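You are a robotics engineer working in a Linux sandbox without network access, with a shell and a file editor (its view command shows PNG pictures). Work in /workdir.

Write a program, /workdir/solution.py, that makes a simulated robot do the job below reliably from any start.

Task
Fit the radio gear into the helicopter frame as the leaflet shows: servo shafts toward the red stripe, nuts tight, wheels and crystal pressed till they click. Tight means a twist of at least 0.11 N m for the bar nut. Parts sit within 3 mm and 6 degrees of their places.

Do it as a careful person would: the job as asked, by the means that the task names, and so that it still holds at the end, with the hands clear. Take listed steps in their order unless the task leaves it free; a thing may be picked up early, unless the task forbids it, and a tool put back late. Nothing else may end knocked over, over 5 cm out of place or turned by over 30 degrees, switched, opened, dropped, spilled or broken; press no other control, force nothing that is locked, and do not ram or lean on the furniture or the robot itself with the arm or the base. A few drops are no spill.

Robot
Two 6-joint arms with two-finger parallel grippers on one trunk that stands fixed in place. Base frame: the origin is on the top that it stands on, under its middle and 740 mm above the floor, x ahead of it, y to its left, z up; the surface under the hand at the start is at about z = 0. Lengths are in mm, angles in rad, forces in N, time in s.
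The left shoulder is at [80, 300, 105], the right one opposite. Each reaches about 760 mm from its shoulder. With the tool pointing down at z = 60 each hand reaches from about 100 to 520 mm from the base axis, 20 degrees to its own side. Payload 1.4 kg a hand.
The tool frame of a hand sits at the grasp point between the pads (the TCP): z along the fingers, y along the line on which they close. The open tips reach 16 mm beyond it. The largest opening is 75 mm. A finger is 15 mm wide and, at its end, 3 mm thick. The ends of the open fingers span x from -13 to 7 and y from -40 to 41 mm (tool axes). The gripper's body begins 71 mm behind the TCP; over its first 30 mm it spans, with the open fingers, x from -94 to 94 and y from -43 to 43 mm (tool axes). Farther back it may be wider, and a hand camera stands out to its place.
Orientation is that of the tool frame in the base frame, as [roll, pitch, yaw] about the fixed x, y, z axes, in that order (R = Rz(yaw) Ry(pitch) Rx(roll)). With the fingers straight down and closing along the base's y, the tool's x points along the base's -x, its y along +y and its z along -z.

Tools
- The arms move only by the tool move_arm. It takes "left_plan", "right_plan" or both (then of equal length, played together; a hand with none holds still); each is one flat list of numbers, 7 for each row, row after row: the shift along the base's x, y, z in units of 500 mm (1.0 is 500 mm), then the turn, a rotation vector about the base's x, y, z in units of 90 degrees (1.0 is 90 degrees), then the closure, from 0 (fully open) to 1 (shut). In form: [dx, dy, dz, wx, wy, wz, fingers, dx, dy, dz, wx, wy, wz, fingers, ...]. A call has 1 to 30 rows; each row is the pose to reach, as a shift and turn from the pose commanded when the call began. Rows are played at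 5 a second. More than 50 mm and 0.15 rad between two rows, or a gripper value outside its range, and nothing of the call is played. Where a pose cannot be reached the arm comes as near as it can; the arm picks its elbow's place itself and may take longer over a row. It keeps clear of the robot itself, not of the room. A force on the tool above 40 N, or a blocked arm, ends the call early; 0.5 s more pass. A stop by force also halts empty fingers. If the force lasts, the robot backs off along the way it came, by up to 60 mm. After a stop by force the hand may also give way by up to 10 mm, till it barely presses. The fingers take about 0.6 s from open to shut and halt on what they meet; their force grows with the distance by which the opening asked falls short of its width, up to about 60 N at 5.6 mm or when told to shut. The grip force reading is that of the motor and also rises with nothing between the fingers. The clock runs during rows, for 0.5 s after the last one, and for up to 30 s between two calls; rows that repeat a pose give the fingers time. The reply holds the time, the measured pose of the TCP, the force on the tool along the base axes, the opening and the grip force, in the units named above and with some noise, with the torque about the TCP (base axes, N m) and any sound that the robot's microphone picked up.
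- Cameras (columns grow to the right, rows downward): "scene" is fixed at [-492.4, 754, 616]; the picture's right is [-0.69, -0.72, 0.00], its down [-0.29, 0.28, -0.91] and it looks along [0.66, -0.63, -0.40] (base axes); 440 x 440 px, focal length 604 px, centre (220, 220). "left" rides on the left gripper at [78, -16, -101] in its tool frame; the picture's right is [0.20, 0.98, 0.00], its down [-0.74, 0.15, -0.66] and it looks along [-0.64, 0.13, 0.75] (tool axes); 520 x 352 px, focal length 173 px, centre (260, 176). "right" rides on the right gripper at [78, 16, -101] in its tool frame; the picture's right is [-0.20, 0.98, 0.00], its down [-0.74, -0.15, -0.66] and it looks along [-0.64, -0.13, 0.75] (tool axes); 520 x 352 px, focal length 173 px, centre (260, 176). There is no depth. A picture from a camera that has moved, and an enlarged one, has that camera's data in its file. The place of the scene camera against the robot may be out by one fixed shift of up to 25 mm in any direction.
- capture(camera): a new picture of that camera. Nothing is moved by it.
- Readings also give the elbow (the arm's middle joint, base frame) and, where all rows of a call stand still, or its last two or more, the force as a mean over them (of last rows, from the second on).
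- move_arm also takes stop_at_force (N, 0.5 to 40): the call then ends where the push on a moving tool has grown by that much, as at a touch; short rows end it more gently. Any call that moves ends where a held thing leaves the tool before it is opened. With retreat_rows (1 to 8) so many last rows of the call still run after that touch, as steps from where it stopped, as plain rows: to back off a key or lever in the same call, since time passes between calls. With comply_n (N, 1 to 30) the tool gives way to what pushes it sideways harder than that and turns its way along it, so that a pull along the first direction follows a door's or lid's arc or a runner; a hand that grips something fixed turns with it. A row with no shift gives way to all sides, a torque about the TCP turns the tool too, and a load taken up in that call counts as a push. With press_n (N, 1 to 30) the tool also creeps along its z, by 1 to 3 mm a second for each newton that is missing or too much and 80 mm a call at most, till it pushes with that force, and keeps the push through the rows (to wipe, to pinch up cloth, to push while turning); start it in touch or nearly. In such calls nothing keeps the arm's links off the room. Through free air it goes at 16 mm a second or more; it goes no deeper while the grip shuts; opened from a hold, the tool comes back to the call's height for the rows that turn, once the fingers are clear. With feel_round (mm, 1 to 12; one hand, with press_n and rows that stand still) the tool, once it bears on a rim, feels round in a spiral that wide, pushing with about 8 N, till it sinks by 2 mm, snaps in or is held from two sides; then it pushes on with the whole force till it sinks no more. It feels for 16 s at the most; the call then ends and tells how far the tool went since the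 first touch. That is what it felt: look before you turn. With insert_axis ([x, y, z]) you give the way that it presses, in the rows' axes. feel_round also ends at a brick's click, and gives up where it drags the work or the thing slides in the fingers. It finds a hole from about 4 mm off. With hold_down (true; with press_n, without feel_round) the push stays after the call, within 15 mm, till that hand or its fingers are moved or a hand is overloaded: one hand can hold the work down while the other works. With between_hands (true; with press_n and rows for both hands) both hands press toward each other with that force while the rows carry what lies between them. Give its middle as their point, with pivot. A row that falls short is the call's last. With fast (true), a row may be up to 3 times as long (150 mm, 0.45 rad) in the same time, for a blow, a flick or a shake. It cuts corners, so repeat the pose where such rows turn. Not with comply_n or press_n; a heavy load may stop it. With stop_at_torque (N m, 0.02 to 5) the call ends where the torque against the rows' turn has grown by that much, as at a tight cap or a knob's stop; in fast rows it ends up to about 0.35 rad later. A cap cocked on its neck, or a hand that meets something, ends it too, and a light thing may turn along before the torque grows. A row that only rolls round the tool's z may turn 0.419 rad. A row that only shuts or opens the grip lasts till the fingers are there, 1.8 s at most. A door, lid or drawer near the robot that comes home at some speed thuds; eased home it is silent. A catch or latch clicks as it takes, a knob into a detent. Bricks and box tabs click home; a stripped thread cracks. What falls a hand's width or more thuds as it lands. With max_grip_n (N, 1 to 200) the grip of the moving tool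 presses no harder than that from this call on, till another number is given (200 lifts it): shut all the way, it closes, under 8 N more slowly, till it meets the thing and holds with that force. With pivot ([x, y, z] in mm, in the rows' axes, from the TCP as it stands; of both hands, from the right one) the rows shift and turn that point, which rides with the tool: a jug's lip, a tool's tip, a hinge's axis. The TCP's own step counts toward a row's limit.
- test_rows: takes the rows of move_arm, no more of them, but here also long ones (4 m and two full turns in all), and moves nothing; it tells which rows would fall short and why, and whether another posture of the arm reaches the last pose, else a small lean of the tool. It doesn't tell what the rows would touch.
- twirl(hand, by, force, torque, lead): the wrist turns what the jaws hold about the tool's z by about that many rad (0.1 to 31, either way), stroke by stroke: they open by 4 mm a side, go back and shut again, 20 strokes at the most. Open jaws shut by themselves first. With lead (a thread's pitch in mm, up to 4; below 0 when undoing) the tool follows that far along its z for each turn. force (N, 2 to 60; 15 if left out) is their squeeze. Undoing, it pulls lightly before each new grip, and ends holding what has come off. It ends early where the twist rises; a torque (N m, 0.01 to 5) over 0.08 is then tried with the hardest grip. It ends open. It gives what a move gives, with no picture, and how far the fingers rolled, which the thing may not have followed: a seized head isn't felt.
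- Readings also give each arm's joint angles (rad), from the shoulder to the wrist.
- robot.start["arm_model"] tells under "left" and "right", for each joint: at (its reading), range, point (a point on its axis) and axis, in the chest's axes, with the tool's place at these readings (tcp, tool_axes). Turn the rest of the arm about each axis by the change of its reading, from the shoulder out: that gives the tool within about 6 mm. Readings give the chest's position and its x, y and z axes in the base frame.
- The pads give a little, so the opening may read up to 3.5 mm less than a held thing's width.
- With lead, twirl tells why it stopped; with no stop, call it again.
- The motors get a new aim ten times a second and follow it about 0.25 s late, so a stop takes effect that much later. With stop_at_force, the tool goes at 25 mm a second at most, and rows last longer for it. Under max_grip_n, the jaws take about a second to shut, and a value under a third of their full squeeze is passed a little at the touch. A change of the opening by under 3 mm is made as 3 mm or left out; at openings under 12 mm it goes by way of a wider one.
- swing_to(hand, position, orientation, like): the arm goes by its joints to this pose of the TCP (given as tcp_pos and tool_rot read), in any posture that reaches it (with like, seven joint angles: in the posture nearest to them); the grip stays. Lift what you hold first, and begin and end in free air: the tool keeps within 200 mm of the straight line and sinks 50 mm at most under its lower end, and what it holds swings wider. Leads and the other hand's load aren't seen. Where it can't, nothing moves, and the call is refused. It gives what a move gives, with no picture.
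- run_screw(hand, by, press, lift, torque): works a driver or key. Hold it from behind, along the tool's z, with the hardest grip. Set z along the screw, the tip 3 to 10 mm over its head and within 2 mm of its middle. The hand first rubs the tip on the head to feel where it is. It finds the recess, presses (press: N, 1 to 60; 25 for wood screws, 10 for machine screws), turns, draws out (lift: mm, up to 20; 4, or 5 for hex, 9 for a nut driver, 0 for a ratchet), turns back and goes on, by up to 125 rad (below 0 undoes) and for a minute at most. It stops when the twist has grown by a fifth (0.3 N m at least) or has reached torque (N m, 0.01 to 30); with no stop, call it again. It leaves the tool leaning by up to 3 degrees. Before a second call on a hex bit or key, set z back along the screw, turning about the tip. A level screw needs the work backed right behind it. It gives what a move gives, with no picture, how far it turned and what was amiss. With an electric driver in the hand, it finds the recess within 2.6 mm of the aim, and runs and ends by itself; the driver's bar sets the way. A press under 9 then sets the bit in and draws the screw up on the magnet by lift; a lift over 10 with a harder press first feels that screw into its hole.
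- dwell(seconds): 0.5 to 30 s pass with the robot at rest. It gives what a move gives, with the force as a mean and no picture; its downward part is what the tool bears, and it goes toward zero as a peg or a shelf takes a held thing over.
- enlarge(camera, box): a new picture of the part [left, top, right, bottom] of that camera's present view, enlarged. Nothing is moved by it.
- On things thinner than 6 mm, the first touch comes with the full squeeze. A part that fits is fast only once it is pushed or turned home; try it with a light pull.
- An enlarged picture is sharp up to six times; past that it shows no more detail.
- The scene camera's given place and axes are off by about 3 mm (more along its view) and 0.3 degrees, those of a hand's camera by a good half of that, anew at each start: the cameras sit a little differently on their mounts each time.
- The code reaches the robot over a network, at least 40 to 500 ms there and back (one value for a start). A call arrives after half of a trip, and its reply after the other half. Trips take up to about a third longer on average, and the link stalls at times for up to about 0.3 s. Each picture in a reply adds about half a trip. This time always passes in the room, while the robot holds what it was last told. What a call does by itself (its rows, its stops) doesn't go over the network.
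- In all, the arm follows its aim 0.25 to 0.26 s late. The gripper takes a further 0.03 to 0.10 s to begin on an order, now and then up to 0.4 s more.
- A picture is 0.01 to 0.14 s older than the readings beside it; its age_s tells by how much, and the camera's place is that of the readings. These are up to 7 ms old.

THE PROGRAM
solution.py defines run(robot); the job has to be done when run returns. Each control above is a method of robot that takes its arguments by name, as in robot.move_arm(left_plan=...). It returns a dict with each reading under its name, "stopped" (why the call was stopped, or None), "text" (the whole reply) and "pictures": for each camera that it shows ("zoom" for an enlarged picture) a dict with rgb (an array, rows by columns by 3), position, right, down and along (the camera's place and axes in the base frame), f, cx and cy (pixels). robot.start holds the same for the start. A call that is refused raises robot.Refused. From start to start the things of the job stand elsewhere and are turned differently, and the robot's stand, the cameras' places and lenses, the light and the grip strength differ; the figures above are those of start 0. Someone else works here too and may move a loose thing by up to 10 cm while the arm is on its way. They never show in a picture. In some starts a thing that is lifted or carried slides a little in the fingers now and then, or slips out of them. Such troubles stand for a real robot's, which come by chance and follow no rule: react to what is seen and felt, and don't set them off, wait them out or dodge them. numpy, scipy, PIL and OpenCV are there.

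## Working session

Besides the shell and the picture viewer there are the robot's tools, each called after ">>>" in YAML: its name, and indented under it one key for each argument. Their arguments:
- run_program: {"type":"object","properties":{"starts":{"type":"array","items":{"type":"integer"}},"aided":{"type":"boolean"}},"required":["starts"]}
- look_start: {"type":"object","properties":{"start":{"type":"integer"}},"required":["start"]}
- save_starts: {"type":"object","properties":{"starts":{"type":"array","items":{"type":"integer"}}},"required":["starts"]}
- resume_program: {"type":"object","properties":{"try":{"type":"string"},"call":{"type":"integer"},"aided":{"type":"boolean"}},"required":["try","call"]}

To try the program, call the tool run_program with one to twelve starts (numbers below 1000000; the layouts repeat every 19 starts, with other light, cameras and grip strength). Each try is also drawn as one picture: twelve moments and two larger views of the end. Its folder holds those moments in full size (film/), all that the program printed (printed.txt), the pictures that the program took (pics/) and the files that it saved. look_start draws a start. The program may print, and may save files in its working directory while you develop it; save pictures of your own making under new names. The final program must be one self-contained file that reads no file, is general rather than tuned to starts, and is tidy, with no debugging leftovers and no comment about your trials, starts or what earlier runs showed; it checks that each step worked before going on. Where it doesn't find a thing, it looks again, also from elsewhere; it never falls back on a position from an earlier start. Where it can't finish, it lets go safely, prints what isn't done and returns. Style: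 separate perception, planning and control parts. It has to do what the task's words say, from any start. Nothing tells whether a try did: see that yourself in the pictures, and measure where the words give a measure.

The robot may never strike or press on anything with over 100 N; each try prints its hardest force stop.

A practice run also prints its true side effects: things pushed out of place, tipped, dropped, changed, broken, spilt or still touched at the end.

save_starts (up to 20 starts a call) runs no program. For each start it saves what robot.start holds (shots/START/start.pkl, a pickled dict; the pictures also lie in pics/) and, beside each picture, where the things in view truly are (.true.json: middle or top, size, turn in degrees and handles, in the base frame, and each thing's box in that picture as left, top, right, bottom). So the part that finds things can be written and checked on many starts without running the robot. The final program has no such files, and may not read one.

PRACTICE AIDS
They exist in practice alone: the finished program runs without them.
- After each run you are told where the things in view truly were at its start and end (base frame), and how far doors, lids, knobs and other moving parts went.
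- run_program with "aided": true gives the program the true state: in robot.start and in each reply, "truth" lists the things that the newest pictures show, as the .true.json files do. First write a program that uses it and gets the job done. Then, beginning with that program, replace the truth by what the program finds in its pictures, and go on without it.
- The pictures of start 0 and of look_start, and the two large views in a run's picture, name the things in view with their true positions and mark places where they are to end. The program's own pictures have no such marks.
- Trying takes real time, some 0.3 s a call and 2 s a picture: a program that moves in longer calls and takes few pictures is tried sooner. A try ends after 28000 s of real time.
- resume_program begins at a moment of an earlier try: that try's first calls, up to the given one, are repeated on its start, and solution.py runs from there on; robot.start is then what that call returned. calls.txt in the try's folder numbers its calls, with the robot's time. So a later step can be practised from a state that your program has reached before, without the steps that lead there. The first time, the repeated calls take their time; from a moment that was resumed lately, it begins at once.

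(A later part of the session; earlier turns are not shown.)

>>> run_program:
  starts: [229,230,231,233,234,235,237,240,241,244,245,246]

```text
start 229: the program ran to its end; ended at 2555 s after 1432 calls; force stops 0; side effects: none; picture: runs/033_start229/film.png
truly, at the start (base frame, mm): servo middle [430.0, -131.0, 34.0], turned -7.0 degrees; servo middle [380.0, -187.0, 34.0], turned 165.0 degrees; servo middle [300.0, -130.0, 34.0], turned 26.0 degrees; servo middle [320.0, -192.0, 34.0], turned -90.0 degrees; clamp bar middle [255.0, 63.0, 20.0], turned -90.0 degrees; clamp bar middle [164.0, 120.0, 20.0], turned -127.0 degrees; flight battery middle [144.0, -2.0, 22.0], turned -101.0 degrees; silver gyro middle [410.0, 278.0, 29.0], turned -90.0 degrees; red receiver middle [313.0, 280.0, 23.0], turned 145.0 degrees; bar nut middle [267.0, -68.0, 18.0], turned 65.0 degrees; bar nut middle [143.0, -95.0, 8.0], turned 82.0 degrees; servo wheel middle [257.0, -215.0, 17.0], turned -112.0 degrees; servo wheel middle [250.0, -167.0, 17.0], turned -90.0 degrees; servo wheel middle [-17.0, -108.0, 5.0], turned -33.0 degrees; servo wheel middle [179.0, -201.0, 17.0], turned 38.0 degrees; receiver crystal middle [283.0, 26.0, 15.0], turned -135.0 degrees
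truly, at the end (base frame, mm): servo middle [379.0, -12.0, 48.0], turned -90.0 degrees; servo middle [379.0, -52.0, 48.0], turned -89.0 degrees; servo middle [380.0, 28.0, 48.0], turned -90.0 degrees; servo middle [380.0, 68.0, 48.0], turned -90.0 degrees; clamp bar middle [407.0, 8.0, 62.0], turned -90.0 degrees; clamp bar middle [353.0, 9.0, 62.0], turned -90.0 degrees; flight battery middle [379.0, 190.0, 41.0], turned -90.0 degrees; silver gyro middle [351.0, 133.0, 43.0], turned -90.0 degrees; red receiver middle [408.0, 132.0, 37.0], turned -90.0 degrees; bar nut middle [407.0, 8.0, 76.0], turned 70.0 degrees; bar nut middle [352.0, 8.0, 76.0], turned -96.0 degrees; servo wheel middle [389.0, 28.0, 70.0], turned -78.0 degrees; servo wheel middle [389.0, 68.0, 70.0], turned -13.0 degrees; servo wheel middle [388.0, -52.0, 70.0], turned -123.0 degrees; servo wheel middle [388.0, -12.0, 70.0], turned 133.0 degrees; receiver crystal middle [408.0, 132.0, 54.0], turned 89.0 degrees
All parts are fitted.

start 230: the program ran to its end; ended at 1297 s after 701 calls; force stops 0; side effects: none; picture: runs/033_start230/film.png
truly, at the start (base frame, mm): servo middle [477.0, -147.0, 34.0], turned 86.0 degrees; servo middle [301.0, -55.0, 34.0], turned 167.0 degrees; servo middle [370.0, -132.0, 34.0], turned -90.0 degrees; servo middle [292.0, -250.0, 10.0], turned 121.0 degrees; clamp bar middle [305.0, 63.0, 20.0], turned -90.0 degrees; clamp bar middle [177.0, 118.0, 8.0], turned -101.0 degrees; flight battery middle [226.0, 319.0, 27.0], turned 30.0 degrees; silver gyro middle [473.0, 266.0, 29.0], turned -155.0 degrees; red receiver middle [339.0, 212.0, 23.0], turned 2.0 degrees; bar nut middle [277.0, 166.0, 18.0], turned -70.0 degrees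; servo wheel middle [133.0, -2.0, 5.0], turned -116.0 degrees; servo wheel middle [93.0, -138.0, 5.0], turned 21.0 degrees; receiver crystal middle [334.0, 134.0, 15.0], turned 35.0 degrees; orange t-shirt middle [307.0, -376.0, 37.0], its own corners (two of the hem, then the upper outer ends) [[327.0, -431.0, 3.0], [290.0, -377.0, 1.0], [324.0, -284.0, 1.0], [357.0, -355.0, 1.0]], the middle of its top edge [324.0, -337.0, 53.0], 17% lying open; red tape gun middle [324.0, 459.0, 29.0], turned 2.0 degrees; helicopter frame middle [430.0, 68.0, 45.0], turned -90.0 degrees
truly, at the end (base frame, mm): servo middle [429.0, -12.0, 48.0], turned -90.0 degrees; servo middle [430.0, 28.0, 48.0], turned -90.0 degrees; servo middle [430.0, -52.0, 48.0], turned -90.0 degrees; clamp bar middle [457.0, 8.0, 63.0], turned -90.0 degrees; clamp bar middle [158.0, -74.0, 8.0], turned -121.0 degrees; flight battery middle [226.0, 319.0, 27.0], turned 30.0 degrees; silver gyro middle [473.0, 266.0, 29.0], turned -155.0 degrees; red receiver middle [339.0, 212.0, 23.0], turned 2.0 degrees; bar nut middle [277.0, 167.0, 18.0], turned -70.0 degrees; servo wheel middle [300.0, -112.0, 17.0], turned -90.0 degrees; servo wheel middle [300.0, -167.0, 17.0], turned -90.0 degrees; servo wheel middle [133.0, -2.0, 5.0], turned -116.0 degrees; servo wheel middle [93.0, -138.0, 5.0], turned 21.0 degrees; receiver crystal middle [334.0, 134.0, 15.0], turned 35.0 degrees; orange t-shirt middle [307.0, -376.0, 37.0], its own corners (two of the hem, then the upper outer ends) [[327.0, -431.0, 3.0], [290.0, -377.0, 1.0], [321.0, -286.0, 1.0], [357.0, -355.0, 1.0]], the middle of its top edge [324.0, -337.0, 53.0], 17% lying open; red tape gun middle [324.0, 459.0, 29.0], turned 2.0 degrees
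Stopped: a bar could not be fitted.
Not fitted: bar, nut, nut, wheel, wheel, wheel, wheel, receiver, gyro, battery, crystal.

start 231: the program ran to its end; ended at 3013 s after 1417 calls; force stops 0; side effects: none; picture: runs/033_start231/film.png
truly, at the start (base frame, mm): servo middle [457.0, -145.0, 34.0], turned 93.0 degrees; servo middle [505.0, -211.0, 34.0], turned 28.0 degrees; servo middle [370.0, -132.0, 34.0], turned -90.0 degrees; servo middle [383.0, -182.0, 34.0], turned 57.0 degrees; clamp bar middle [305.0, 63.0, 20.0], turned -90.0 degrees; clamp bar middle [245.0, 109.0, 20.0], turned 91.0 degrees; flight battery middle [237.0, 332.0, 27.0], turned 169.0 degrees; silver gyro middle [460.0, 278.0, 29.0], turned -90.0 degrees; red receiver middle [377.0, 256.0, 23.0], turned -102.0 degrees; bar nut middle [345.0, 163.0, 18.0], turned 0.0 degrees; bar nut middle [109.0, -165.0, 6.0], turned -73.0 degrees; servo wheel middle [286.0, -211.0, 17.0], turned 119.0 degrees; servo wheel middle [159.0, -78.0, 5.0], turned 12.0 degrees; servo wheel middle [135.0, 46.0, 5.0], turned 159.0 degrees; receiver crystal middle [333.0, 279.0, 15.0], turned 70.0 degrees; orange t-shirt middle [307.0, -376.0, 37.0], its own corners (two of the hem, then the upper outer ends) [[327.0, -431.0, 3.0], [290.0, -377.0, 1.0], [325.0, -284.0, 1.0], [357.0, -355.0, 1.0]], the middle of its top edge [324.0, -337.0, 53.0], 17% lying open
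truly, at the end (base frame, mm): servo middle [430.0, -13.0, 48.0], turned -90.0 degrees; servo middle [430.0, -52.0, 48.0], turned -91.0 degrees; servo middle [430.0, 68.0, 48.0], turned -90.0 degrees; servo middle [430.0, 28.0, 48.0], turned -90.0 degrees; clamp bar middle [402.0, 8.0, 62.0], turned -90.0 degrees; clamp bar middle [457.0, 7.0, 62.0], turned 88.0 degrees; flight battery middle [429.0, 190.0, 41.0], turned -90.0 degrees; silver gyro middle [400.0, 133.0, 43.0], turned -90.0 degrees; red receiver middle [458.0, 132.0, 37.0], turned -90.0 degrees; bar nut middle [457.0, 8.0, 76.0], turned -36.0 degrees; bar nut middle [402.0, 8.0, 76.0], turned 160.0 degrees; servo wheel middle [439.0, 28.0, 70.0], turned -70.0 degrees; servo wheel middle [439.0, -13.0, 70.0], turned 155.0 degrees; servo wheel middle [439.0, 68.0, 70.0], turned -146.0 degrees; servo wheel middle [439.0, -52.0, 70.0], turned -30.0 degrees; receiver crystal middle [458.0, 132.0, 54.0], turned 90.0 degrees
All parts are fitted.

start 233: the program ran to its end; ended at 2990 s after 1479 calls; force stops 0; side effects: none; picture: runs/033_start233/film.png
truly, at the start (base frame, mm): servo middle [460.0, -132.0, 34.0], turned -90.0 degrees; servo middle [507.0, -193.0, 34.0], turned 80.0 degrees; servo middle [370.0, -132.0, 34.0], turned -90.0 degrees; servo middle [320.0, -254.0, 10.0], turned -152.0 degrees; clamp bar middle [321.0, 50.0, 20.0], turned 104.0 degrees; clamp bar middle [250.0, 63.0, 20.0], turned -90.0 degrees; flight battery middle [227.0, 282.0, 27.0], turned 117.0 degrees; silver gyro middle [471.0, 269.0, 29.0], turned -128.0 degrees; red receiver middle [329.0, 244.0, 23.0], turned 28.0 degrees; bar nut middle [339.0, -85.0, 18.0], turned 25.0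 degrees; bar nut middle [142.0, -12.0, 6.0], turned -150.0 degrees; servo wheel middle [300.0, -112.0, 17.0], turned -90.0 degrees; servo wheel middle [412.0, -229.0, 7.0], turned 96.0 degrees; servo wheel middle [168.0, -222.0, 5.0], turned -147.0 degrees; servo wheel middle [159.0, -104.0, 5.0], turned -117.0 degrees; receiver crystal middle [344.0, 170.0, 15.0], turned 115.0 degrees
truly, at the end (base frame, mm): servo middle [430.0, 28.0, 48.0], turned -90.0 degrees; servo middle [430.0, -12.0, 48.0], turned -90.0 degrees; servo middle [430.0, 68.0, 48.0], turned -91.0 degrees; servo middle [430.0, -52.0, 48.0], turned -90.0 degrees; clamp bar middle [402.0, 9.0, 62.0], turned 90.0 degrees; clamp bar middle [458.0, 8.0, 62.0], turned -90.0 degrees; flight battery middle [430.0, 190.0, 41.0], turned -90.0 degrees; silver gyro middle [402.0, 131.0, 43.0], turned -90.0 degrees; red receiver middle [459.0, 132.0, 37.0], turned -90.0 degrees; bar nut middle [458.0, 8.0, 76.0], turned 59.0 degrees; bar nut middle [403.0, 8.0, 76.0], turned 111.0 degrees; servo wheel middle [439.0, 28.0, 70.0], turned -62.0 degrees; servo wheel middle [439.0, -12.0, 70.0], turned -145.0 degrees; servo wheel middle [439.0, -52.0, 70.0], turned -62.0 degrees; servo wheel middle [439.0, 68.0, 70.0], turned 62.0 degrees; receiver crystal middle [459.0, 132.0, 54.0], turned 89.0 degrees
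All parts are fitted.

start 234: the program ran to its end; ended at 2231 s after 1341 calls; force stops 0; side effects: none; picture: runs/033_start234/film.png
truly, at the start (base frame, mm): servo middle [475.0, -148.0, 34.0], turned -118.0 degrees; servo middle [460.0, -192.0, 34.0], turned -90.0 degrees; servo middle [385.0, -134.0, 34.0], turned -36.0 degrees; servo middle [322.0, -170.0, 34.0], turned -1.0 degrees; clamp bar middle [305.0, 63.0, 20.0], turned -90.0 degrees; clamp bar middle [187.0, 177.0, 17.0], turned -137.0 degrees; flight battery middle [225.0, -7.0, 27.0], turned -98.0 degrees; silver gyro middle [460.0, 278.0, 29.0], turned -90.0 degrees; red receiver middle [398.0, 270.0, 23.0], turned 115.0 degrees; bar nut middle [308.0, 177.0, 18.0], turned -180.0 degrees; bar nut middle [199.0, -163.0, 10.0], turned -125.0 degrees; servo wheel middle [300.0, -112.0, 17.0], turned -90.0 degrees; servo wheel middle [315.0, -228.0, 7.0], turned 19.0 degrees; servo wheel middle [160.0, 48.0, 5.0], turned 148.0 degrees; servo wheel middle [130.0, -7.0, 5.0], turned -120.0 degrees; receiver crystal middle [317.0, 285.0, 15.0], turned 169.0 degrees
truly, at the end (base frame, mm): servo middle [430.0, -12.0, 48.0], turned -89.0 degrees; servo middle [430.0, 28.0, 48.0], turned -90.0 degrees; servo middle [430.0, 68.0, 48.0], turned -90.0 degrees; servo middle [430.0, -52.0, 48.0], turned -90.0 degrees; clamp bar middle [457.0, 8.0, 62.0], turned -90.0 degrees; clamp bar middle [402.0, 8.0, 62.0], turned -90.0 degrees; flight battery middle [429.0, 190.0, 41.0], turned -90.0 degrees; silver gyro middle [401.0, 133.0, 43.0], turned -90.0 degrees; red receiver middle [459.0, 132.0, 37.0], turned -90.0 degrees; bar nut middle [457.0, 8.0, 76.0], turned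 -103.0 degrees; bar nut middle [402.0, 8.0, 76.0], turned -97.0 degrees; servo wheel middle [439.0, 28.0, 70.0], turned -57.0 degrees; servo wheel middle [439.0, -52.0, 70.0], turned -78.0 degrees; servo wheel middle [439.0, 68.0, 70.0], turned -13.0 degrees; servo wheel middle [439.0, -12.0, 70.0], turned -128.0 degrees; receiver crystal middle [459.0, 132.0, 54.0], turned 90.0 degrees
All parts are fitted.

start 235: the program ran to its end; ended at 1446 s after 775 calls; force stops 0; side effects: none; picture: runs/033_start235/film.png
truly, at the start (base frame, mm): servo middle [414.0, -148.0, 34.0], turned 77.0 degrees; servo middle [460.0, -192.0, 34.0], turned -90.0 degrees; servo middle [342.0, -137.0, 34.0], turned 10.0 degrees; servo middle [370.0, -192.0, 34.0], turned -90.0 degrees; clamp bar middle [341.0, 63.0, 20.0], turned -94.0 degrees; flight battery middle [280.0, 244.0, 27.0], turned -91.0 degrees; silver gyro middle [460.0, 278.0, 29.0], turned -90.0 degrees; red receiver middle [375.0, 268.0, 23.0], turned -90.0 degrees; bar nut middle [305.0, -57.0, 18.0], turned -90.0 degrees; bar nut middle [216.0, 19.0, 18.0], turned 25.0 degrees; servo wheel middle [312.0, -209.0, 17.0], turned 37.0 degrees; servo wheel middle [297.0, -95.0, 17.0], turned -111.0 degrees; servo wheel middle [204.0, -90.0, 10.0], turned 89.0 degrees; receiver crystal middle [340.0, 210.0, 15.0], turned 98.0 degrees; orange t-shirt middle [307.0, -376.0, 37.0], its own corners (two of the hem, then the upper outer ends) [[327.0, -431.0, 3.0], [290.0, -377.0, 1.0], [325.0, -284.0, 1.0], [357.0, -355.0, 1.0]], the middle of its top edge [324.0, -337.0, 53.0], 17% lying open; red tape gun middle [324.0, 459.0, 29.0], turned 2.0 degrees
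truly, at the end (base frame, mm): servo middle [429.0, -53.0, 48.0], turned -90.0 degrees; servo middle [430.0, 68.0, 48.0], turned -90.0 degrees; clamp bar middle [457.0, 9.0, 63.0], turned -90.0 degrees; clamp bar middle [198.0, 257.0, 15.0], turned 83.0 degrees; flight battery middle [280.0, 244.0, 27.0], turned -91.0 degrees; silver gyro middle [460.0, 278.0, 29.0], turned -90.0 degrees; red receiver middle [375.0, 268.0, 23.0], turned -90.0 degrees; bar nut middle [305.0, -57.0, 18.0], turned -90.0 degrees; bar nut middle [216.0, 19.0, 18.0], turned 25.0 degrees; servo wheel middle [312.0, -209.0, 17.0], turned 37.0 degrees; servo wheel middle [297.0, -95.0, 17.0], turned -111.0 degrees; servo wheel middle [204.0, -90.0, 10.0], turned 90.0 degrees; receiver crystal middle [340.0, 210.0, 15.0], turned 98.0 degrees; orange t-shirt middle [307.0, -376.0, 37.0], its own corners (two of the hem, then the upper outer ends) [[327.0, -431.0, 3.0], [290.0, -377.0, 1.0], [325.0, -284.0, 1.0], [357.0, -355.0, 1.0]], the middle of its top edge [324.0, -337.0, 53.0], 17% lying open; red tape gun middle [324.0, 459.0, 29.0], turned 2.0 degrees; blue lead middle [275.0, -545.0, 3.0]
Stopped: a bar could not be fitted.
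Not fitted: bar, nut, nut, wheel, wheel, wheel, wheel, receiver, gyro, battery, crystal.

start 237: the program ran to its end; ended at 2565 s after 1425 calls; force stops 0; side effects: none; picture: runs/033_start237/film.png
truly, at the start (base frame, mm): servo middle [460.0, -132.0, 34.0], turned -90.0 degrees; servo middle [448.0, -218.0, 34.0], turned 42.0 degrees; servo middle [370.0, -132.0, 34.0], turned -90.0 degrees; servo middle [374.0, -253.0, 10.0], turned -62.0 degrees; clamp bar middle [305.0, 63.0, 20.0], turned -90.0 degrees; flight battery middle [212.0, 344.0, 27.0], turned -38.0 degrees; silver gyro middle [489.0, 275.0, 29.0], turned 0.0 degrees; red receiver middle [352.0, 262.0, 23.0], turned -150.0 degrees; bar nut middle [88.0, -137.0, 6.0], turned -135.0 degrees; servo wheel middle [300.0, -112.0, 17.0], turned -90.0 degrees; servo wheel middle [288.0, -227.0, 10.0], turned 165.0 degrees; servo wheel middle [152.0, 8.0, 5.0], turned 84.0 degrees; servo wheel middle [205.0, -50.0, 11.0], turned 90.0 degrees; receiver crystal middle [418.0, -102.0, 15.0], turned 156.0 degrees; orange t-shirt middle [307.0, -376.0, 37.0], its own corners (two of the hem, then the upper outer ends) [[327.0, -431.0, 3.0], [290.0, -377.0, 1.0], [325.0, -284.0, 1.0], [357.0, -355.0, 1.0]], the middle of its top edge [324.0, -337.0, 53.0], 17% lying open; red tape gun middle [324.0, 459.0, 29.0], turned 2.0 degrees
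truly, at the end (base frame, mm): servo middle [429.0, 27.0, 48.0], turned -90.0 degrees; servo middle [429.0, -12.0, 48.0], turned -90.0 degrees; servo middle [430.0, 68.0, 48.0], turned -90.0 degrees; servo middle [429.0, -52.0, 48.0], turned -90.0 degrees; clamp bar middle [457.0, 8.0, 62.0], turned -90.0 degrees; clamp bar middle [402.0, 8.0, 62.0], turned 90.0 degrees; flight battery middle [429.0, 190.0, 41.0], turned -90.0 degrees; silver gyro middle [400.0, 131.0, 43.0], turned -91.0 degrees; red receiver middle [458.0, 132.0, 37.0], turned -90.0 degrees; bar nut middle [457.0, 8.0, 76.0], turned -101.0 degrees; bar nut middle [402.0, 8.0, 76.0], turned 65.0 degrees; servo wheel middle [438.0, 27.0, 70.0], turned -63.0 degrees; servo wheel middle [438.0, -52.0, 70.0], turned -63.0 degrees; servo wheel middle [439.0, 68.0, 70.0], turned -99.0 degrees; servo wheel middle [438.0, -12.0, 70.0], turned -46.0 degrees; receiver crystal middle [458.0, 132.0, 54.0], turned 89.0 degrees
All parts are fitted.

start 240: the program ran to its end; ended at 2521 s after 1335 calls; force stops 0; side effects: none; picture: runs/033_start240/film.png
truly, at the start (base frame, mm): servo middle [432.0, -138.0, 34.0], turned -9.0 degrees; servo middle [536.0, -191.0, 10.0], turned -149.0 degrees; servo middle [394.0, -130.0, 34.0], turned -3.0 degrees; servo middle [384.0, -219.0, 34.0], turned 104.0 degrees; clamp bar middle [305.0, 63.0, 20.0], turned -90.0 degrees; clamp bar middle [245.0, 118.0, 20.0], turned 66.0 degrees; flight battery middle [227.0, 304.0, 27.0], turned -89.0 degrees; silver gyro middle [437.0, 288.0, 29.0], turned -16.0 degrees; red receiver middle [375.0, 268.0, 23.0], turned -90.0 degrees; bar nut middle [349.0, -139.0, 18.0], turned -139.0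 degrees; servo wheel middle [295.0, -39.0, 17.0], turned 101.0 degrees; servo wheel middle [447.0, -206.0, 17.0], turned -2.0 degrees; servo wheel middle [126.0, -120.0, 5.0], turned -168.0 degrees; servo wheel middle [237.0, -1.0, 17.0], turned -16.0 degrees; receiver crystal middle [337.0, 36.0, 15.0], turned -167.0 degrees; orange t-shirt middle [307.0, -376.0, 37.0], its own corners (two of the hem, then the upper outer ends) [[327.0, -431.0, 3.0], [290.0, -377.0, 1.0], [325.0, -284.0, 1.0], [357.0, -355.0, 1.0]], the middle of its top edge [324.0, -337.0, 53.0], 17% lying open
truly, at the end (base frame, mm): servo middle [430.0, 69.0, 48.0], turned -90.0 degrees; clamp bar middle [458.0, 8.0, 62.0], turned -90.0 degrees; clamp bar middle [402.0, 8.0, 62.0], turned 90.0 degrees; flight battery middle [429.0, 191.0, 42.0], turned -90.0 degrees; silver gyro middle [401.0, 133.0, 43.0], turned -90.0 degrees; red receiver middle [459.0, 131.0, 37.0], turned -90.0 degrees; servo wheel middle [439.0, 69.0, 70.0], turned 150.0 degrees; receiver crystal middle [459.0, 131.0, 54.0], turned -90.0 degrees; orange t-shirt middle [307.0, -376.0, 37.0], its own corners (two of the hem, then the upper outer ends) [[327.0, -431.0, 3.0], [290.0, -377.0, 1.0], [325.0, -284.0, 1.0], [357.0, -355.0, 1.0]], the middle of its top edge [324.0, -337.0, 53.0], 17% lying open; red tape gun middle [324.0, 459.0, 29.0], turned 2.0 degrees; blue lead middle [275.0, -545.0, 3.0]; blue plug middle [379.0, -515.0, 7.0], turned -90.0 degrees; blue plug middle [379.0, -575.0, 7.0], turned -90.0 degrees; green plug middle [379.0, -645.0, 7.0], turned -90.0 degrees; radio board middle [360.0, 68.0, 9.0], turned -90.0 degrees; helicopter frame middle [430.0, 68.0, 45.0], turned -90.0 degrees
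All parts are fitted.

start 241: the program ran to its end; ended at 2961 s after 1811 calls; force stops 0; side effects: none; picture: runs/033_start241/film.png
truly, at the start (base frame, mm): servo middle [460.0, 68.0, 34.0], turned -90.0 degrees; servo middle [500.0, 28.0, 34.0], turned -97.0 degrees; servo middle [370.0, 68.0, 34.0], turned -90.0 degrees; servo middle [352.0, -62.0, 10.0], turned 131.0 degrees; clamp bar middle [305.0, 263.0, 20.0], turned -90.0 degrees; clamp bar middle [187.0, 420.0, 17.0], turned -172.0 degrees; flight battery middle [244.0, 511.0, 27.0], turned -112.0 degrees; silver gyro middle [473.0, 457.0, 29.0], turned 4.0 degrees; red receiver middle [357.0, 474.0, 23.0], turned 108.0 degrees; bar nut middle [330.0, 163.0, 18.0], turned 1.0 degrees; bar nut middle [280.0, 366.0, 18.0], turned 145.0 degrees; servo wheel middle [300.0, 88.0, 17.0], turned -90.0 degrees; servo wheel middle [386.0, 22.0, 17.0], turned -161.0 degrees; servo wheel middle [150.0, -8.0, 5.0], turned -46.0 degrees; receiver crystal middle [325.0, 421.0, 15.0], turned -121.0 degrees; helicopter frame middle [430.0, 268.0, 45.0], turned -90.0 degrees
truly, at the end (base frame, mm): servo middle [429.0, 148.0, 48.0], turned -90.0 degrees; clamp bar middle [457.0, 208.0, 62.0], turned -90.0 degrees; flight battery middle [430.0, 390.0, 42.0], turned -90.0 degrees; silver gyro middle [400.0, 332.0, 43.0], turned -91.0 degrees; servo wheel middle [438.0, 148.0, 70.0], turned -149.0 degrees; receiver crystal middle [324.0, 418.0, 15.0], turned -121.0 degrees; blue lead middle [275.0, -345.0, 3.0]; blue plug middle [379.0, -375.0, 7.0], turned -90.0 degrees; green plug middle [379.0, -445.0, 7.0], turned -90.0 degrees; blue plug middle [379.0, -315.0, 7.0], turned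 -90.0 degrees; radio board middle [360.0, 268.0, 9.0], turned -90.0 degrees; helicopter frame middle [430.0, 268.0, 45.0], turned -90.0 degrees; orange t-shirt middle [307.0, -176.0, 37.0], its own corners (two of the hem, then the upper outer ends) [[327.0, -231.0, 3.0], [290.0, -177.0, 1.0], [325.0, -84.0, 1.0], [357.0, -155.0, 1.0]], the middle of its top edge [324.0, -137.0, 53.0], 17% lying open; red tape gun middle [325.0, 658.0, 29.0], turned 0.0 degrees; radio leaflet middle [625.0, 268.0, 133.0], turned -90.0 degrees
Stopped: a crystal could not be fitted.
Not fitted: crystal.

start 244: the program ran to its end; ended at 2562 s after 1333 calls; force stops 0; side effects: none; picture: runs/033_start244/film.png
truly, at the start (base frame, mm): servo middle [460.0, -32.0, 34.0], turned -90.0 degrees; servo middle [413.0, -108.0, 34.0], turned -16.0 degrees; servo middle [370.0, -32.0, 34.0], turned -90.0 degrees; servo middle [357.0, -120.0, 34.0], turned 1.0 degrees; clamp bar middle [305.0, 163.0, 20.0], turned -90.0 degrees; clamp bar middle [189.0, 169.0, 17.0], turned 142.0 degrees; flight battery middle [280.0, 373.0, 27.0], turned -90.0 degrees; silver gyro middle [476.0, 358.0, 29.0], turned -59.0 degrees; red receiver middle [400.0, 361.0, 23.0], turned 163.0 degrees; bar nut middle [344.0, 61.0, 18.0], turned 76.0 degrees; bar nut middle [217.0, -9.0, 18.0], turned 17.0 degrees; servo wheel middle [300.0, -12.0, 17.0], turned -90.0 degrees; receiver crystal middle [356.0, 349.0, 15.0], turned 142.0 degrees; orange t-shirt middle [307.0, -276.0, 37.0], its own corners (two of the hem, then the upper outer ends) [[327.0, -331.0, 3.0], [290.0, -277.0, 1.0], [325.0, -184.0, 1.0], [357.0, -255.0, 1.0]], the middle of its top edge [324.0, -237.0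, 53.0], 17% lying open; helicopter frame middle [430.0, 168.0, 45.0], turned -90.0 degrees; radio board middle [360.0, 168.0, 9.0], turned -90.0 degrees
truly, at the end (base frame, mm): servo middle [430.0, 128.0, 48.0], turned -90.0 degrees; servo middle [430.0, 49.0, 48.0], turned -90.0 degrees; servo middle [430.0, 168.0, 48.0], turned -90.0 degrees; servo middle [430.0, 88.0, 48.0], turned -90.0 degrees; clamp bar middle [457.0, 107.0, 62.0], turned -90.0 degrees; clamp bar middle [403.0, 107.0, 62.0], turned -90.0 degrees; flight battery middle [430.0, 290.0, 42.0], turned -90.0 degrees; silver gyro middle [401.0, 232.0, 43.0], turned -90.0 degrees; red receiver middle [459.0, 232.0, 37.0], turned -90.0 degrees; bar nut middle [458.0, 108.0, 76.0], turned 72.0 degrees; bar nut middle [403.0, 108.0, 76.0], turned 36.0 degrees; servo wheel middle [439.0, 168.0, 70.0], turned -12.0 degrees; servo wheel middle [439.0, 88.0, 70.0], turned 14.0 degrees; servo wheel middle [439.0, 128.0, 70.0], turned -22.0 degrees; servo wheel middle [439.0, 49.0, 70.0], turned 118.0 degrees; receiver crystal middle [459.0, 232.0, 54.0], turned 90.0 degrees
All parts are fitted.

start 245: the program ran to its end; ended at 1482 s after 777 calls; force stops 0; side effects: none; picture: runs/033_start245/film.png
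truly, at the start (base frame, mm): servo middle [390.0, -32.0, 34.0], turned -51.0 degrees; servo middle [426.0, -106.0, 34.0], turned -10.0 degrees; servo middle [320.0, -32.0, 34.0], turned -90.0 degrees; servo middle [327.0, -147.0, 10.0], turned -153.0 degrees; clamp bar middle [255.0, 163.0, 20.0], turned -90.0 degrees; clamp bar middle [150.0, 244.0, 17.0], turned 73.0 degrees; silver gyro middle [410.0, 378.0, 29.0], turned -90.0 degrees; red receiver middle [336.0, 370.0, 23.0], turned 62.0 degrees; bar nut middle [277.0, 43.0, 18.0], turned 179.0 degrees; bar nut middle [230.0, 279.0, 18.0], turned 167.0 degrees; servo wheel middle [250.0, -12.0, 17.0], turned -90.0 degrees; servo wheel middle [250.0, -67.0, 17.0], turned -90.0 degrees; servo wheel middle [100.0, 67.0, 5.0], turned -173.0 degrees; servo wheel middle [227.0, 30.0, 17.0], turned -44.0 degrees; receiver crystal middle [284.0, 117.0, 15.0], turned 59.0 degrees; helicopter frame middle [380.0, 168.0, 45.0], turned -90.0 degrees
truly, at the end (base frame, mm): servo middle [379.0, 128.0, 48.0], turned -90.0 degrees; servo middle [380.0, 88.0, 48.0], turned -90.0 degrees; servo middle [380.0, 168.0, 48.0], turned -90.0 degrees; servo middle [380.0, 48.0, 48.0], turned -90.0 degrees; clamp bar middle [408.0, 108.0, 63.0], turned -90.0 degrees; clamp bar middle [149.0, 244.0, 17.0], turned 73.0 degrees; flight battery middle [261.0, 377.0, 27.0], turned 158.0 degrees; silver gyro middle [410.0, 378.0, 29.0], turned -90.0 degrees; red receiver middle [336.0, 370.0, 23.0], turned 62.0 degrees; bar nut middle [277.0, 43.0, 18.0], turned 179.0 degrees; bar nut middle [230.0, 279.0, 18.0], turned 167.0 degrees; servo wheel middle [250.0, -12.0, 17.0], turned -90.0 degrees; servo wheel middle [100.0, 67.0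, 5.0], turned -173.0 degrees; servo wheel middle [227.0, 30.0, 17.0], turned -44.0 degrees; receiver crystal middle [284.0, 117.0, 15.0], turned 59.0 degrees; orange t-shirt middle [257.0, -276.0, 37.0], its own corners (two of the hem, then the upper outer ends) [[277.0, -331.0, 3.0], [240.0, -277.0, 1.0], [275.0, -184.0, 1.0], [307.0, -255.0, 1.0]], the middle of its top edge [274.0, -237.0, 53.0], 17% lying open
Stopped: a bar could not be fitted.
Not fitted: bar, nut, nut, wheel, wheel, wheel, wheel, receiver, gyro, battery, crystal.

start 246: the program ran to its end; ended at 1299 s after 733 calls; force stops 0; side effects: none; picture: runs/033_start246/film.png
truly, at the start (base frame, mm): servo middle [460.0, -132.0, 34.0], turned -90.0 degrees; servo middle [486.0, -251.0, 10.0], turned -124.0 degrees; servo middle [370.0, -132.0, 34.0], turned -90.0 degrees; servo middle [370.0, -192.0, 34.0], turned -90.0 degrees; clamp bar middle [305.0, 63.0, 20.0], turned -90.0 degrees; flight battery middle [271.0, 228.0, 27.0], turned 34.0 degrees; silver gyro middle [452.0, 251.0, 29.0], turned 179.0 degrees; red receiver middle [375.0, 268.0, 23.0], turned -90.0 degrees; bar nut middle [318.0, -44.0, 18.0], turned 32.0 degrees; bar nut middle [234.0, -162.0, 18.0], turned -172.0 degrees; servo wheel middle [300.0, -112.0, 17.0], turned -90.0 degrees; servo wheel middle [300.0, -167.0, 17.0], turned -90.0 degrees; servo wheel middle [184.0, -20.0, 5.0], turned -133.0 degrees; receiver crystal middle [341.0, 157.0, 15.0], turned -119.0 degrees; orange t-shirt middle [307.0, -376.0, 37.0], its own corners (two of the hem, then the upper outer ends) [[327.0, -431.0, 3.0], [290.0, -377.0, 1.0], [325.0, -284.0, 1.0], [357.0, -355.0, 1.0]], the middle of its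 top edge [324.0, -337.0, 53.0], 17% lying open; red tape gun middle [324.0, 459.0, 29.0], turned 2.0 degrees
truly, at the end (base frame, mm): servo middle [430.0, -12.0, 48.0], turned -90.0 degrees; servo middle [430.0, -52.0, 48.0], turned -89.0 degrees; servo middle [430.0, 69.0, 48.0], turned -90.0 degrees; servo middle [430.0, 28.0, 48.0], turned -89.0 degrees; clamp bar middle [457.0, 8.0, 63.0], turned -90.0 degrees; clamp bar middle [254.0, -30.0, 20.0], turned -60.0 degrees; flight battery middle [271.0, 228.0, 27.0], turned 34.0 degrees; silver gyro middle [452.0, 251.0, 29.0], turned 179.0 degrees; red receiver middle [375.0, 268.0, 23.0], turned -90.0 degrees; bar nut middle [318.0, -44.0, 18.0], turned 32.0 degrees; bar nut middle [234.0, -162.0, 18.0], turned -172.0 degrees; servo wheel middle [300.0, -112.0, 17.0], turned -90.0 degrees; servo wheel middle [300.0, -167.0, 17.0], turned -90.0 degrees; servo wheel middle [176.0, -14.0, 5.0], turned -148.0 degrees; receiver crystal middle [341.0, 157.0, 15.0], turned -119.0 degrees; orange t-shirt middle [307.0, -376.0, 37.0], its own corners (two of the hem, then the upper outer ends) [[327.0, -431.0, 3.0], [290.0, -377.0, 1.0], [325.0, -284.0, 1.0], [357.0, -355.0, 1.0]], the middle of its top edge [324.0, -337.0, 53.0], 17% lying open
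Stopped: a bar could not be fitted.
Not fitted: bar, nut, nut, wheel, wheel, wheel, wheel, receiver, gyro, battery, crystal.
```

```bash
cd /workdir; ./st 033 | cut -c1-900
```

```text
229 L1 2555s cpu160  [] SER SER SER set_down SER BAR BAR NUT set_down <701 is not where it was> NUT WHE WHE WHE lose <1107 is gone> seek <1136 is not properly held> set_down WHE REC GYR <1290 is not where it was> BAT set_down CRY
230 L2 1297s cpu239  [] SER SER <180 slip> lose seek set_down SER set_down set_down SER BAR set_down set_down set_down set_down set_down set_down set_down set_down set_down <584 cannot be set down as it is held> set_down set_down set_down set_down set_down set_down <696 a bar could not be fitted>
231 L3 3013s cpu190  [servo] SER set_down SER <228 the hand did not get there> set_down <263 slip> lose seek set_down SER seek set_down SER BAR BAR NUT NUT WHE WHE WHE WHE REC GYR BAT set_down set_down CRY
233 L5 2989s cpu280  [servo] set_down SER SER set_down SER set_down set_down SER BAR BAR NUT NUT WHE WHE WHE WHE REC GYR BAT set_down set_down set_down set_down <1417 does not go in> set_down CRY
234 L6 2231s cpu177  [wheel] set_down SER SER SER SER BAR BAR NUT NUT WHE WHE WHE seek <1087 is not where it was> set_down WHE REC GYR BAT <1265 cannot be set down as it is held> set_down set_down CRY
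235 L7 1445s cpu123  [] set_down SER SER SER set_down SER BAR seek seek seek seek seek seek seek seek <772 a bar could not be fitted>
237 L9 2565s cpu353  [gyro, wheel] <140 slip> lose seek set_down SER SER set_down SER set_down SER BAR BAR NUT NUT WHE WHE WHE seek <1114 is not where it was> set_down WHE REC seek GYR BAT set_down set_down CRY
240 L12 2521s cpu324  [] <128 slip> lose seek set_down SER SER set_down SER <302 is not where it was> set_down <327 is not where it was> set_down SER BAR <456 slip> lose seek BAR NUT NUT WHE WHE WHE WHE REC GYR BAT set_down CRY
241 L13 2961s cpu381  [] SER SER SER <235 slip> lose seek set_down <274 slip> lose seek SER BAR BAR NUT NUT WHE WHE WHE WHE REC <1034 is not where it was> <1041 is not where it was> GYR <1091 is not where it was> <1099 is not where it was> BAT <1238 the hand did not get there> <1247 is not where it was> seek seek seek seek seek seek seek <1808 a crystal could not be fitted>
244 L16 2562s cpu221  [] SER SER set_down SER set_down SER BAR BAR NUT NUT WHE WHE <945 is not where it was> set_down WHE <1030 cannot be set down as it is held> set_down set_down push_home WHE REC <1165 is not where it was> <1172 is not where it was> GYR BAT set_down CRY
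245 L17 1482s cpu236  [] SER set_down SER set_down SER <246 is not where it was> <254 is not where it was> <262 is not where it was> set_down <293 is not where it was> set_down SER BAR seek seek seek seek seek seek seek seek <774 a bar could not be fitted>
246 L18 1299s cpu211  [] SER SER SER lose <275 is gone> seek set_down <316 is not where it was> SER BAR set_down set_down <476 cannot be set down as it is held> set_down set_down set_down set_down set_down set_down set_down set_down set_down set_down set_down set_down set_down <728 a bar could not be fitted>
```

```bash
cd /workdir; grep -n "^BAR\|^NUT\|^WHEEL \|^SERVO" -A3 src/c_shapes.py | cut -c1-160 | head -16; ./lg2 033:230 400 530 | grep -v "track\|stroke\|release" | cut -c1-200 | head -50
```

```text
67:SERVO = Shape([block(40, 20, (0, 36), "black", 1), block(54.3, 18.2, (26, 28.5), "black", 0.4),
68-               drum(SHAFT, 0, 15.5, (36, 38.5), "black"), drum(SHAFT, 0, 5.8, (38.5, 44), "white", 2.8),
69-               label((-17.9, -1.5), 15.4, 36, "white")])
70:BAR = Shape([block(12, 152, (0, 7), "blue", 0.5), drum(0, 0, 16, (0, 16), "blue", 0.5),
71-             dot(0, 0, 6.4, 16, "black")])
72:NUT = Shape([drum(0, 0, 17.7, (0, 11.2), "brass", 0.7), dot(0, 0, 6.8, 11.2, "black")], 1.2)
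73:WHEEL = Shape([drum(0, 0, 23, (4, 9), "white", 0.3), drum(0, 0, 11, (0, 4), "white"), dot(0, 0, 4.6, 9, "silver")]
74-              + [dot(x, y, 1.4, z, "black") for x, y, z in WHEEL_DOTS], 1.2)
75-RECEIVER = Shape([block(46, 32, (0, 22), "red", 1.2), label((-19.3, -8.3), 27.8, 22, "white"),
76-                  label(6.7, 12.7, 22, "black")]
400 locate bar 1 (-270.1 1.7 7.9 y-55.2 t90.0) sup 0.96 agr 0.93 sh 1.00 m 1.08 True
406 grip bar w 15.7 [-0. 0.1 -1.6 0.8 -1.7 0.8]
409 grip bar w 15.7 [ 0.1 0.1 -0.1 0.4 -0.5 -0. ]
409 plan bar ('left', False, (27.57), [-1.111929801138409, 0.15412172014033054, 8.126032011582039], 15.7, '(-269 -0 49 h-59 l-2)', '(-270 -0 18 h-59 l-2)', '(-263.1 4.0 8.0 y30.0 t90.0)')
412 grip bar w 15.7 [-0.4 0.1 0.6 0.2 0.6 -0.1]
412 * set_down
418 locate bar 1 (-270.2 1.9 8.0 y125.2 t90.0) sup 0.79 agr 0.90 sh 1.00 m 1.01 True
418 plan bar ('right', False, (27.93), [0.0, 0.0, 8.0], 16, '(-270 1 19 h121 l5)', '(-270 -1 19 h120 l5)', '(-263.1 4.0 8.0 y30.0 t90.0)')
422 locate bar 1 (-271.5 4.0 8.0 y125.2 t90.0) sup 0.94 agr 0.90 sh 1.00 m 1.02 True
428 grip bar w 15.7 [-1.3 -0.5 1.4 -1.3 -0.2 -0.2]
428 plan bar ('right', False, (27.57), [1.4529125637533973, -2.2549401419858923, 8.574118056790313], 15.7, '(-270 0 50 h120 l4)', '(-269 -3 20 h120 l5)', '(-263.1 4.0 8.0 y30.0 t90.0)')
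431 grip bar w 15.7 [-0.6 -0.1 0.8 -0.7 -0.4 -0. ]
431 * set_down
437 locate bar 1 (-268.8 -3.6 8.0 y-58.3 t90.0) sup 0.83 agr 0.86 sh 1.00 m 0.98 True
437 plan bar ('left', False, (28.02), [0.0, 0.0, 8.0], 16, '(-267 -6 19 h-61 l-15)', '(-269 -2 19 h-60 l-15)', '(-263.1 4.0 8.0 y30.0 t90.0)')
441 locate bar 1 (-269.7 -5.0 8.0 y-58.2 t90.0) sup 0.92 agr 0.96 sh 1.00 m 1.09 True
451 grip bar w 15.7 [-1. 0.1 -0.5 0. -6.8 1.4]
451 plan bar ('left', False, (27.79), [1.347844331801312, 0.9033297744409867, 8.138851137626675], 15.7, '(-268 -7 50 h-59 l-22)', '(-173 -37 32 h61 l-22)', '(-181.9 -36.0 20.0 y150.0 t90.0)')
454 grip bar w 15.7 [ 0. 0.1 -0.6 0.5 0.8 -0. ]
454 * set_down
460 locate bar 1 (-178.0 -39.4 20.0 y-12.8 t90.0) sup 0.63 agr 0.95 sh 0.99 m 0.95 True
460 plan bar ('left', False, (27.91), [0.0, 0.0, 8.0], 16, '(-178 -39 31 h-119 l0)', '(-175 -40 31 h-90 l-0)', '(-183.0 -40.0 20.0 y180.0 t90.0)')
464 locate bar 1 (-177.9 -40.5 20.0 y-6.1 t90.0) sup 0.79 agr 0.99 sh 1.00 m 0.97 True
470 grip bar w 15.7 [-0.5 0.1 -0.9 -0. -4.1 0.5]
470 plan bar ('left', False, (27.56), [-1.2925158827769732, 0.014419545223199992, 7.884969184753442], 15.7, '(-179 -39 59 h-118 l-4)', '(-175 -41 30 h-120 l-4)', '(-181.9 -36.0 20.0 y150.0 t90.0)')
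473 grip bar w 15.7 [ 0.4 -0.1 -0.6 -0.1 0.8 -0.1]
473 * set_down
479 locate bar 1 (-174.9 -38.3 19.9 y-25.0 t90.0) sup 0.76 agr 0.99 sh 1.00 m 0.95 True
479 plan bar ('right', False, (27.93), [0.0, 0.0, 8.0], 16, '(-175 -39 31 h60 l5)', '(-175 -41 31 h60 l5)', '(-181.9 -36.0 20.0 y150.0 t90.0)')
483 locate bar 1 (-175.2 -36.8 19.9 y57.1 t90.0) sup 0.93 agr 0.97 sh 1.00 m 1.03 True
489 grip bar w 15.7 [ 1.7 0.3 -2.3 -0. 2.5 0.2]
489 plan bar ('right', False, (27.57), [-1.811220337439213, -2.2106466372828275, 8.255010757107165], 15.7, '(-175 -36 59 h61 l7)', '(-174 -39 29 h60 l8)', '(-181.9 -36.0 20.0 y150.0 t90.0)')
492 grip bar w 15.7 [ 0.5 0.1 -0.8 -0.1 0.2 0.1]
492 * set_down
498 locate bar 1 (-173.4 -38.5 20.1 y-120.2 t90.0) sup 0.90 agr 0.97 sh 1.00 m 1.00 True
498 plan bar ('left', False, (27.95), [0.0, 0.0, 8.0], 16, '(-173 -38 31 h60 l-5)', '(-175 -41 31 h-60 l-5)', '(-168.1 -36.0 20.0 y30.0 t90.0)')
502 locate bar 1 (-173.1 -39.2 20.1 y-118.2 t90.0) sup 0.83 agr 0.95 sh 1.00 m 1.02 True
508 grip bar w 15.7 [ 0.1 0.1 -1.3 0.7 -2.9 0.7]
508 plan bar ('left', False, (27.57), [-0.9971614882741644, -0.0383052071513712, 8.03775655840291], 15.7, '(-172 -37 60 h61 l-8)', '(-175 -42 30 h-89 l-8)', '(-167.0 -40.0 20.0 y0.0 t90.0)')
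511 grip bar w 15.7 [-0.4 0.2 0.8 0.1 -3.1 0.3]
511 plan bar ('left', False, (27.59), [-0.18244012549723188, 0.25613200017204485, 8.232670751363866], 15.7, '(-176 -41 62 h-89 l-11)', '(-174 -39 31 h61 l-11)', '(-181.9 -36.0 20.0 y150.0 t90.0)')
514 grip bar w 15.7 [-0.3 0.1 0.2 0.3 1.9 -0.2]
514 * set_down
520 locate bar 1 (-176.3 -39.6 20.0 y57.4 t90.0) sup 0.74 agr 0.95 sh 1.00 m 1.03 True
520 plan bar ('left', False, (28.01), [0.0, 0.0, 8.0], 16, '(-178 -42 31 h-120 l-15)', '(-176 -42 31 h-120 l-15)', '(-181.9 -36.0 20.0 y150.0 t90.0)')
524 locate bar 1 (-176.7 -40.3 20.0 y56.7 t90.0) sup 0.75 agr 0.99 sh 1.00 m 0.97 True
530 grip bar w 15.7 [ -0.8 0.4 2.1 0.4 -16.3 1.3]
530 plan bar ('left', False, (27.89), [2.8118247446524247, 0.8507038792978898, 7.615808557469829], 15.7, '(-181 -45 62 h-118 l-31)', '(-179 35 32 h-119 l-31)', '(-181.9 44.0 20.0 y150.0 t90.0)')
```

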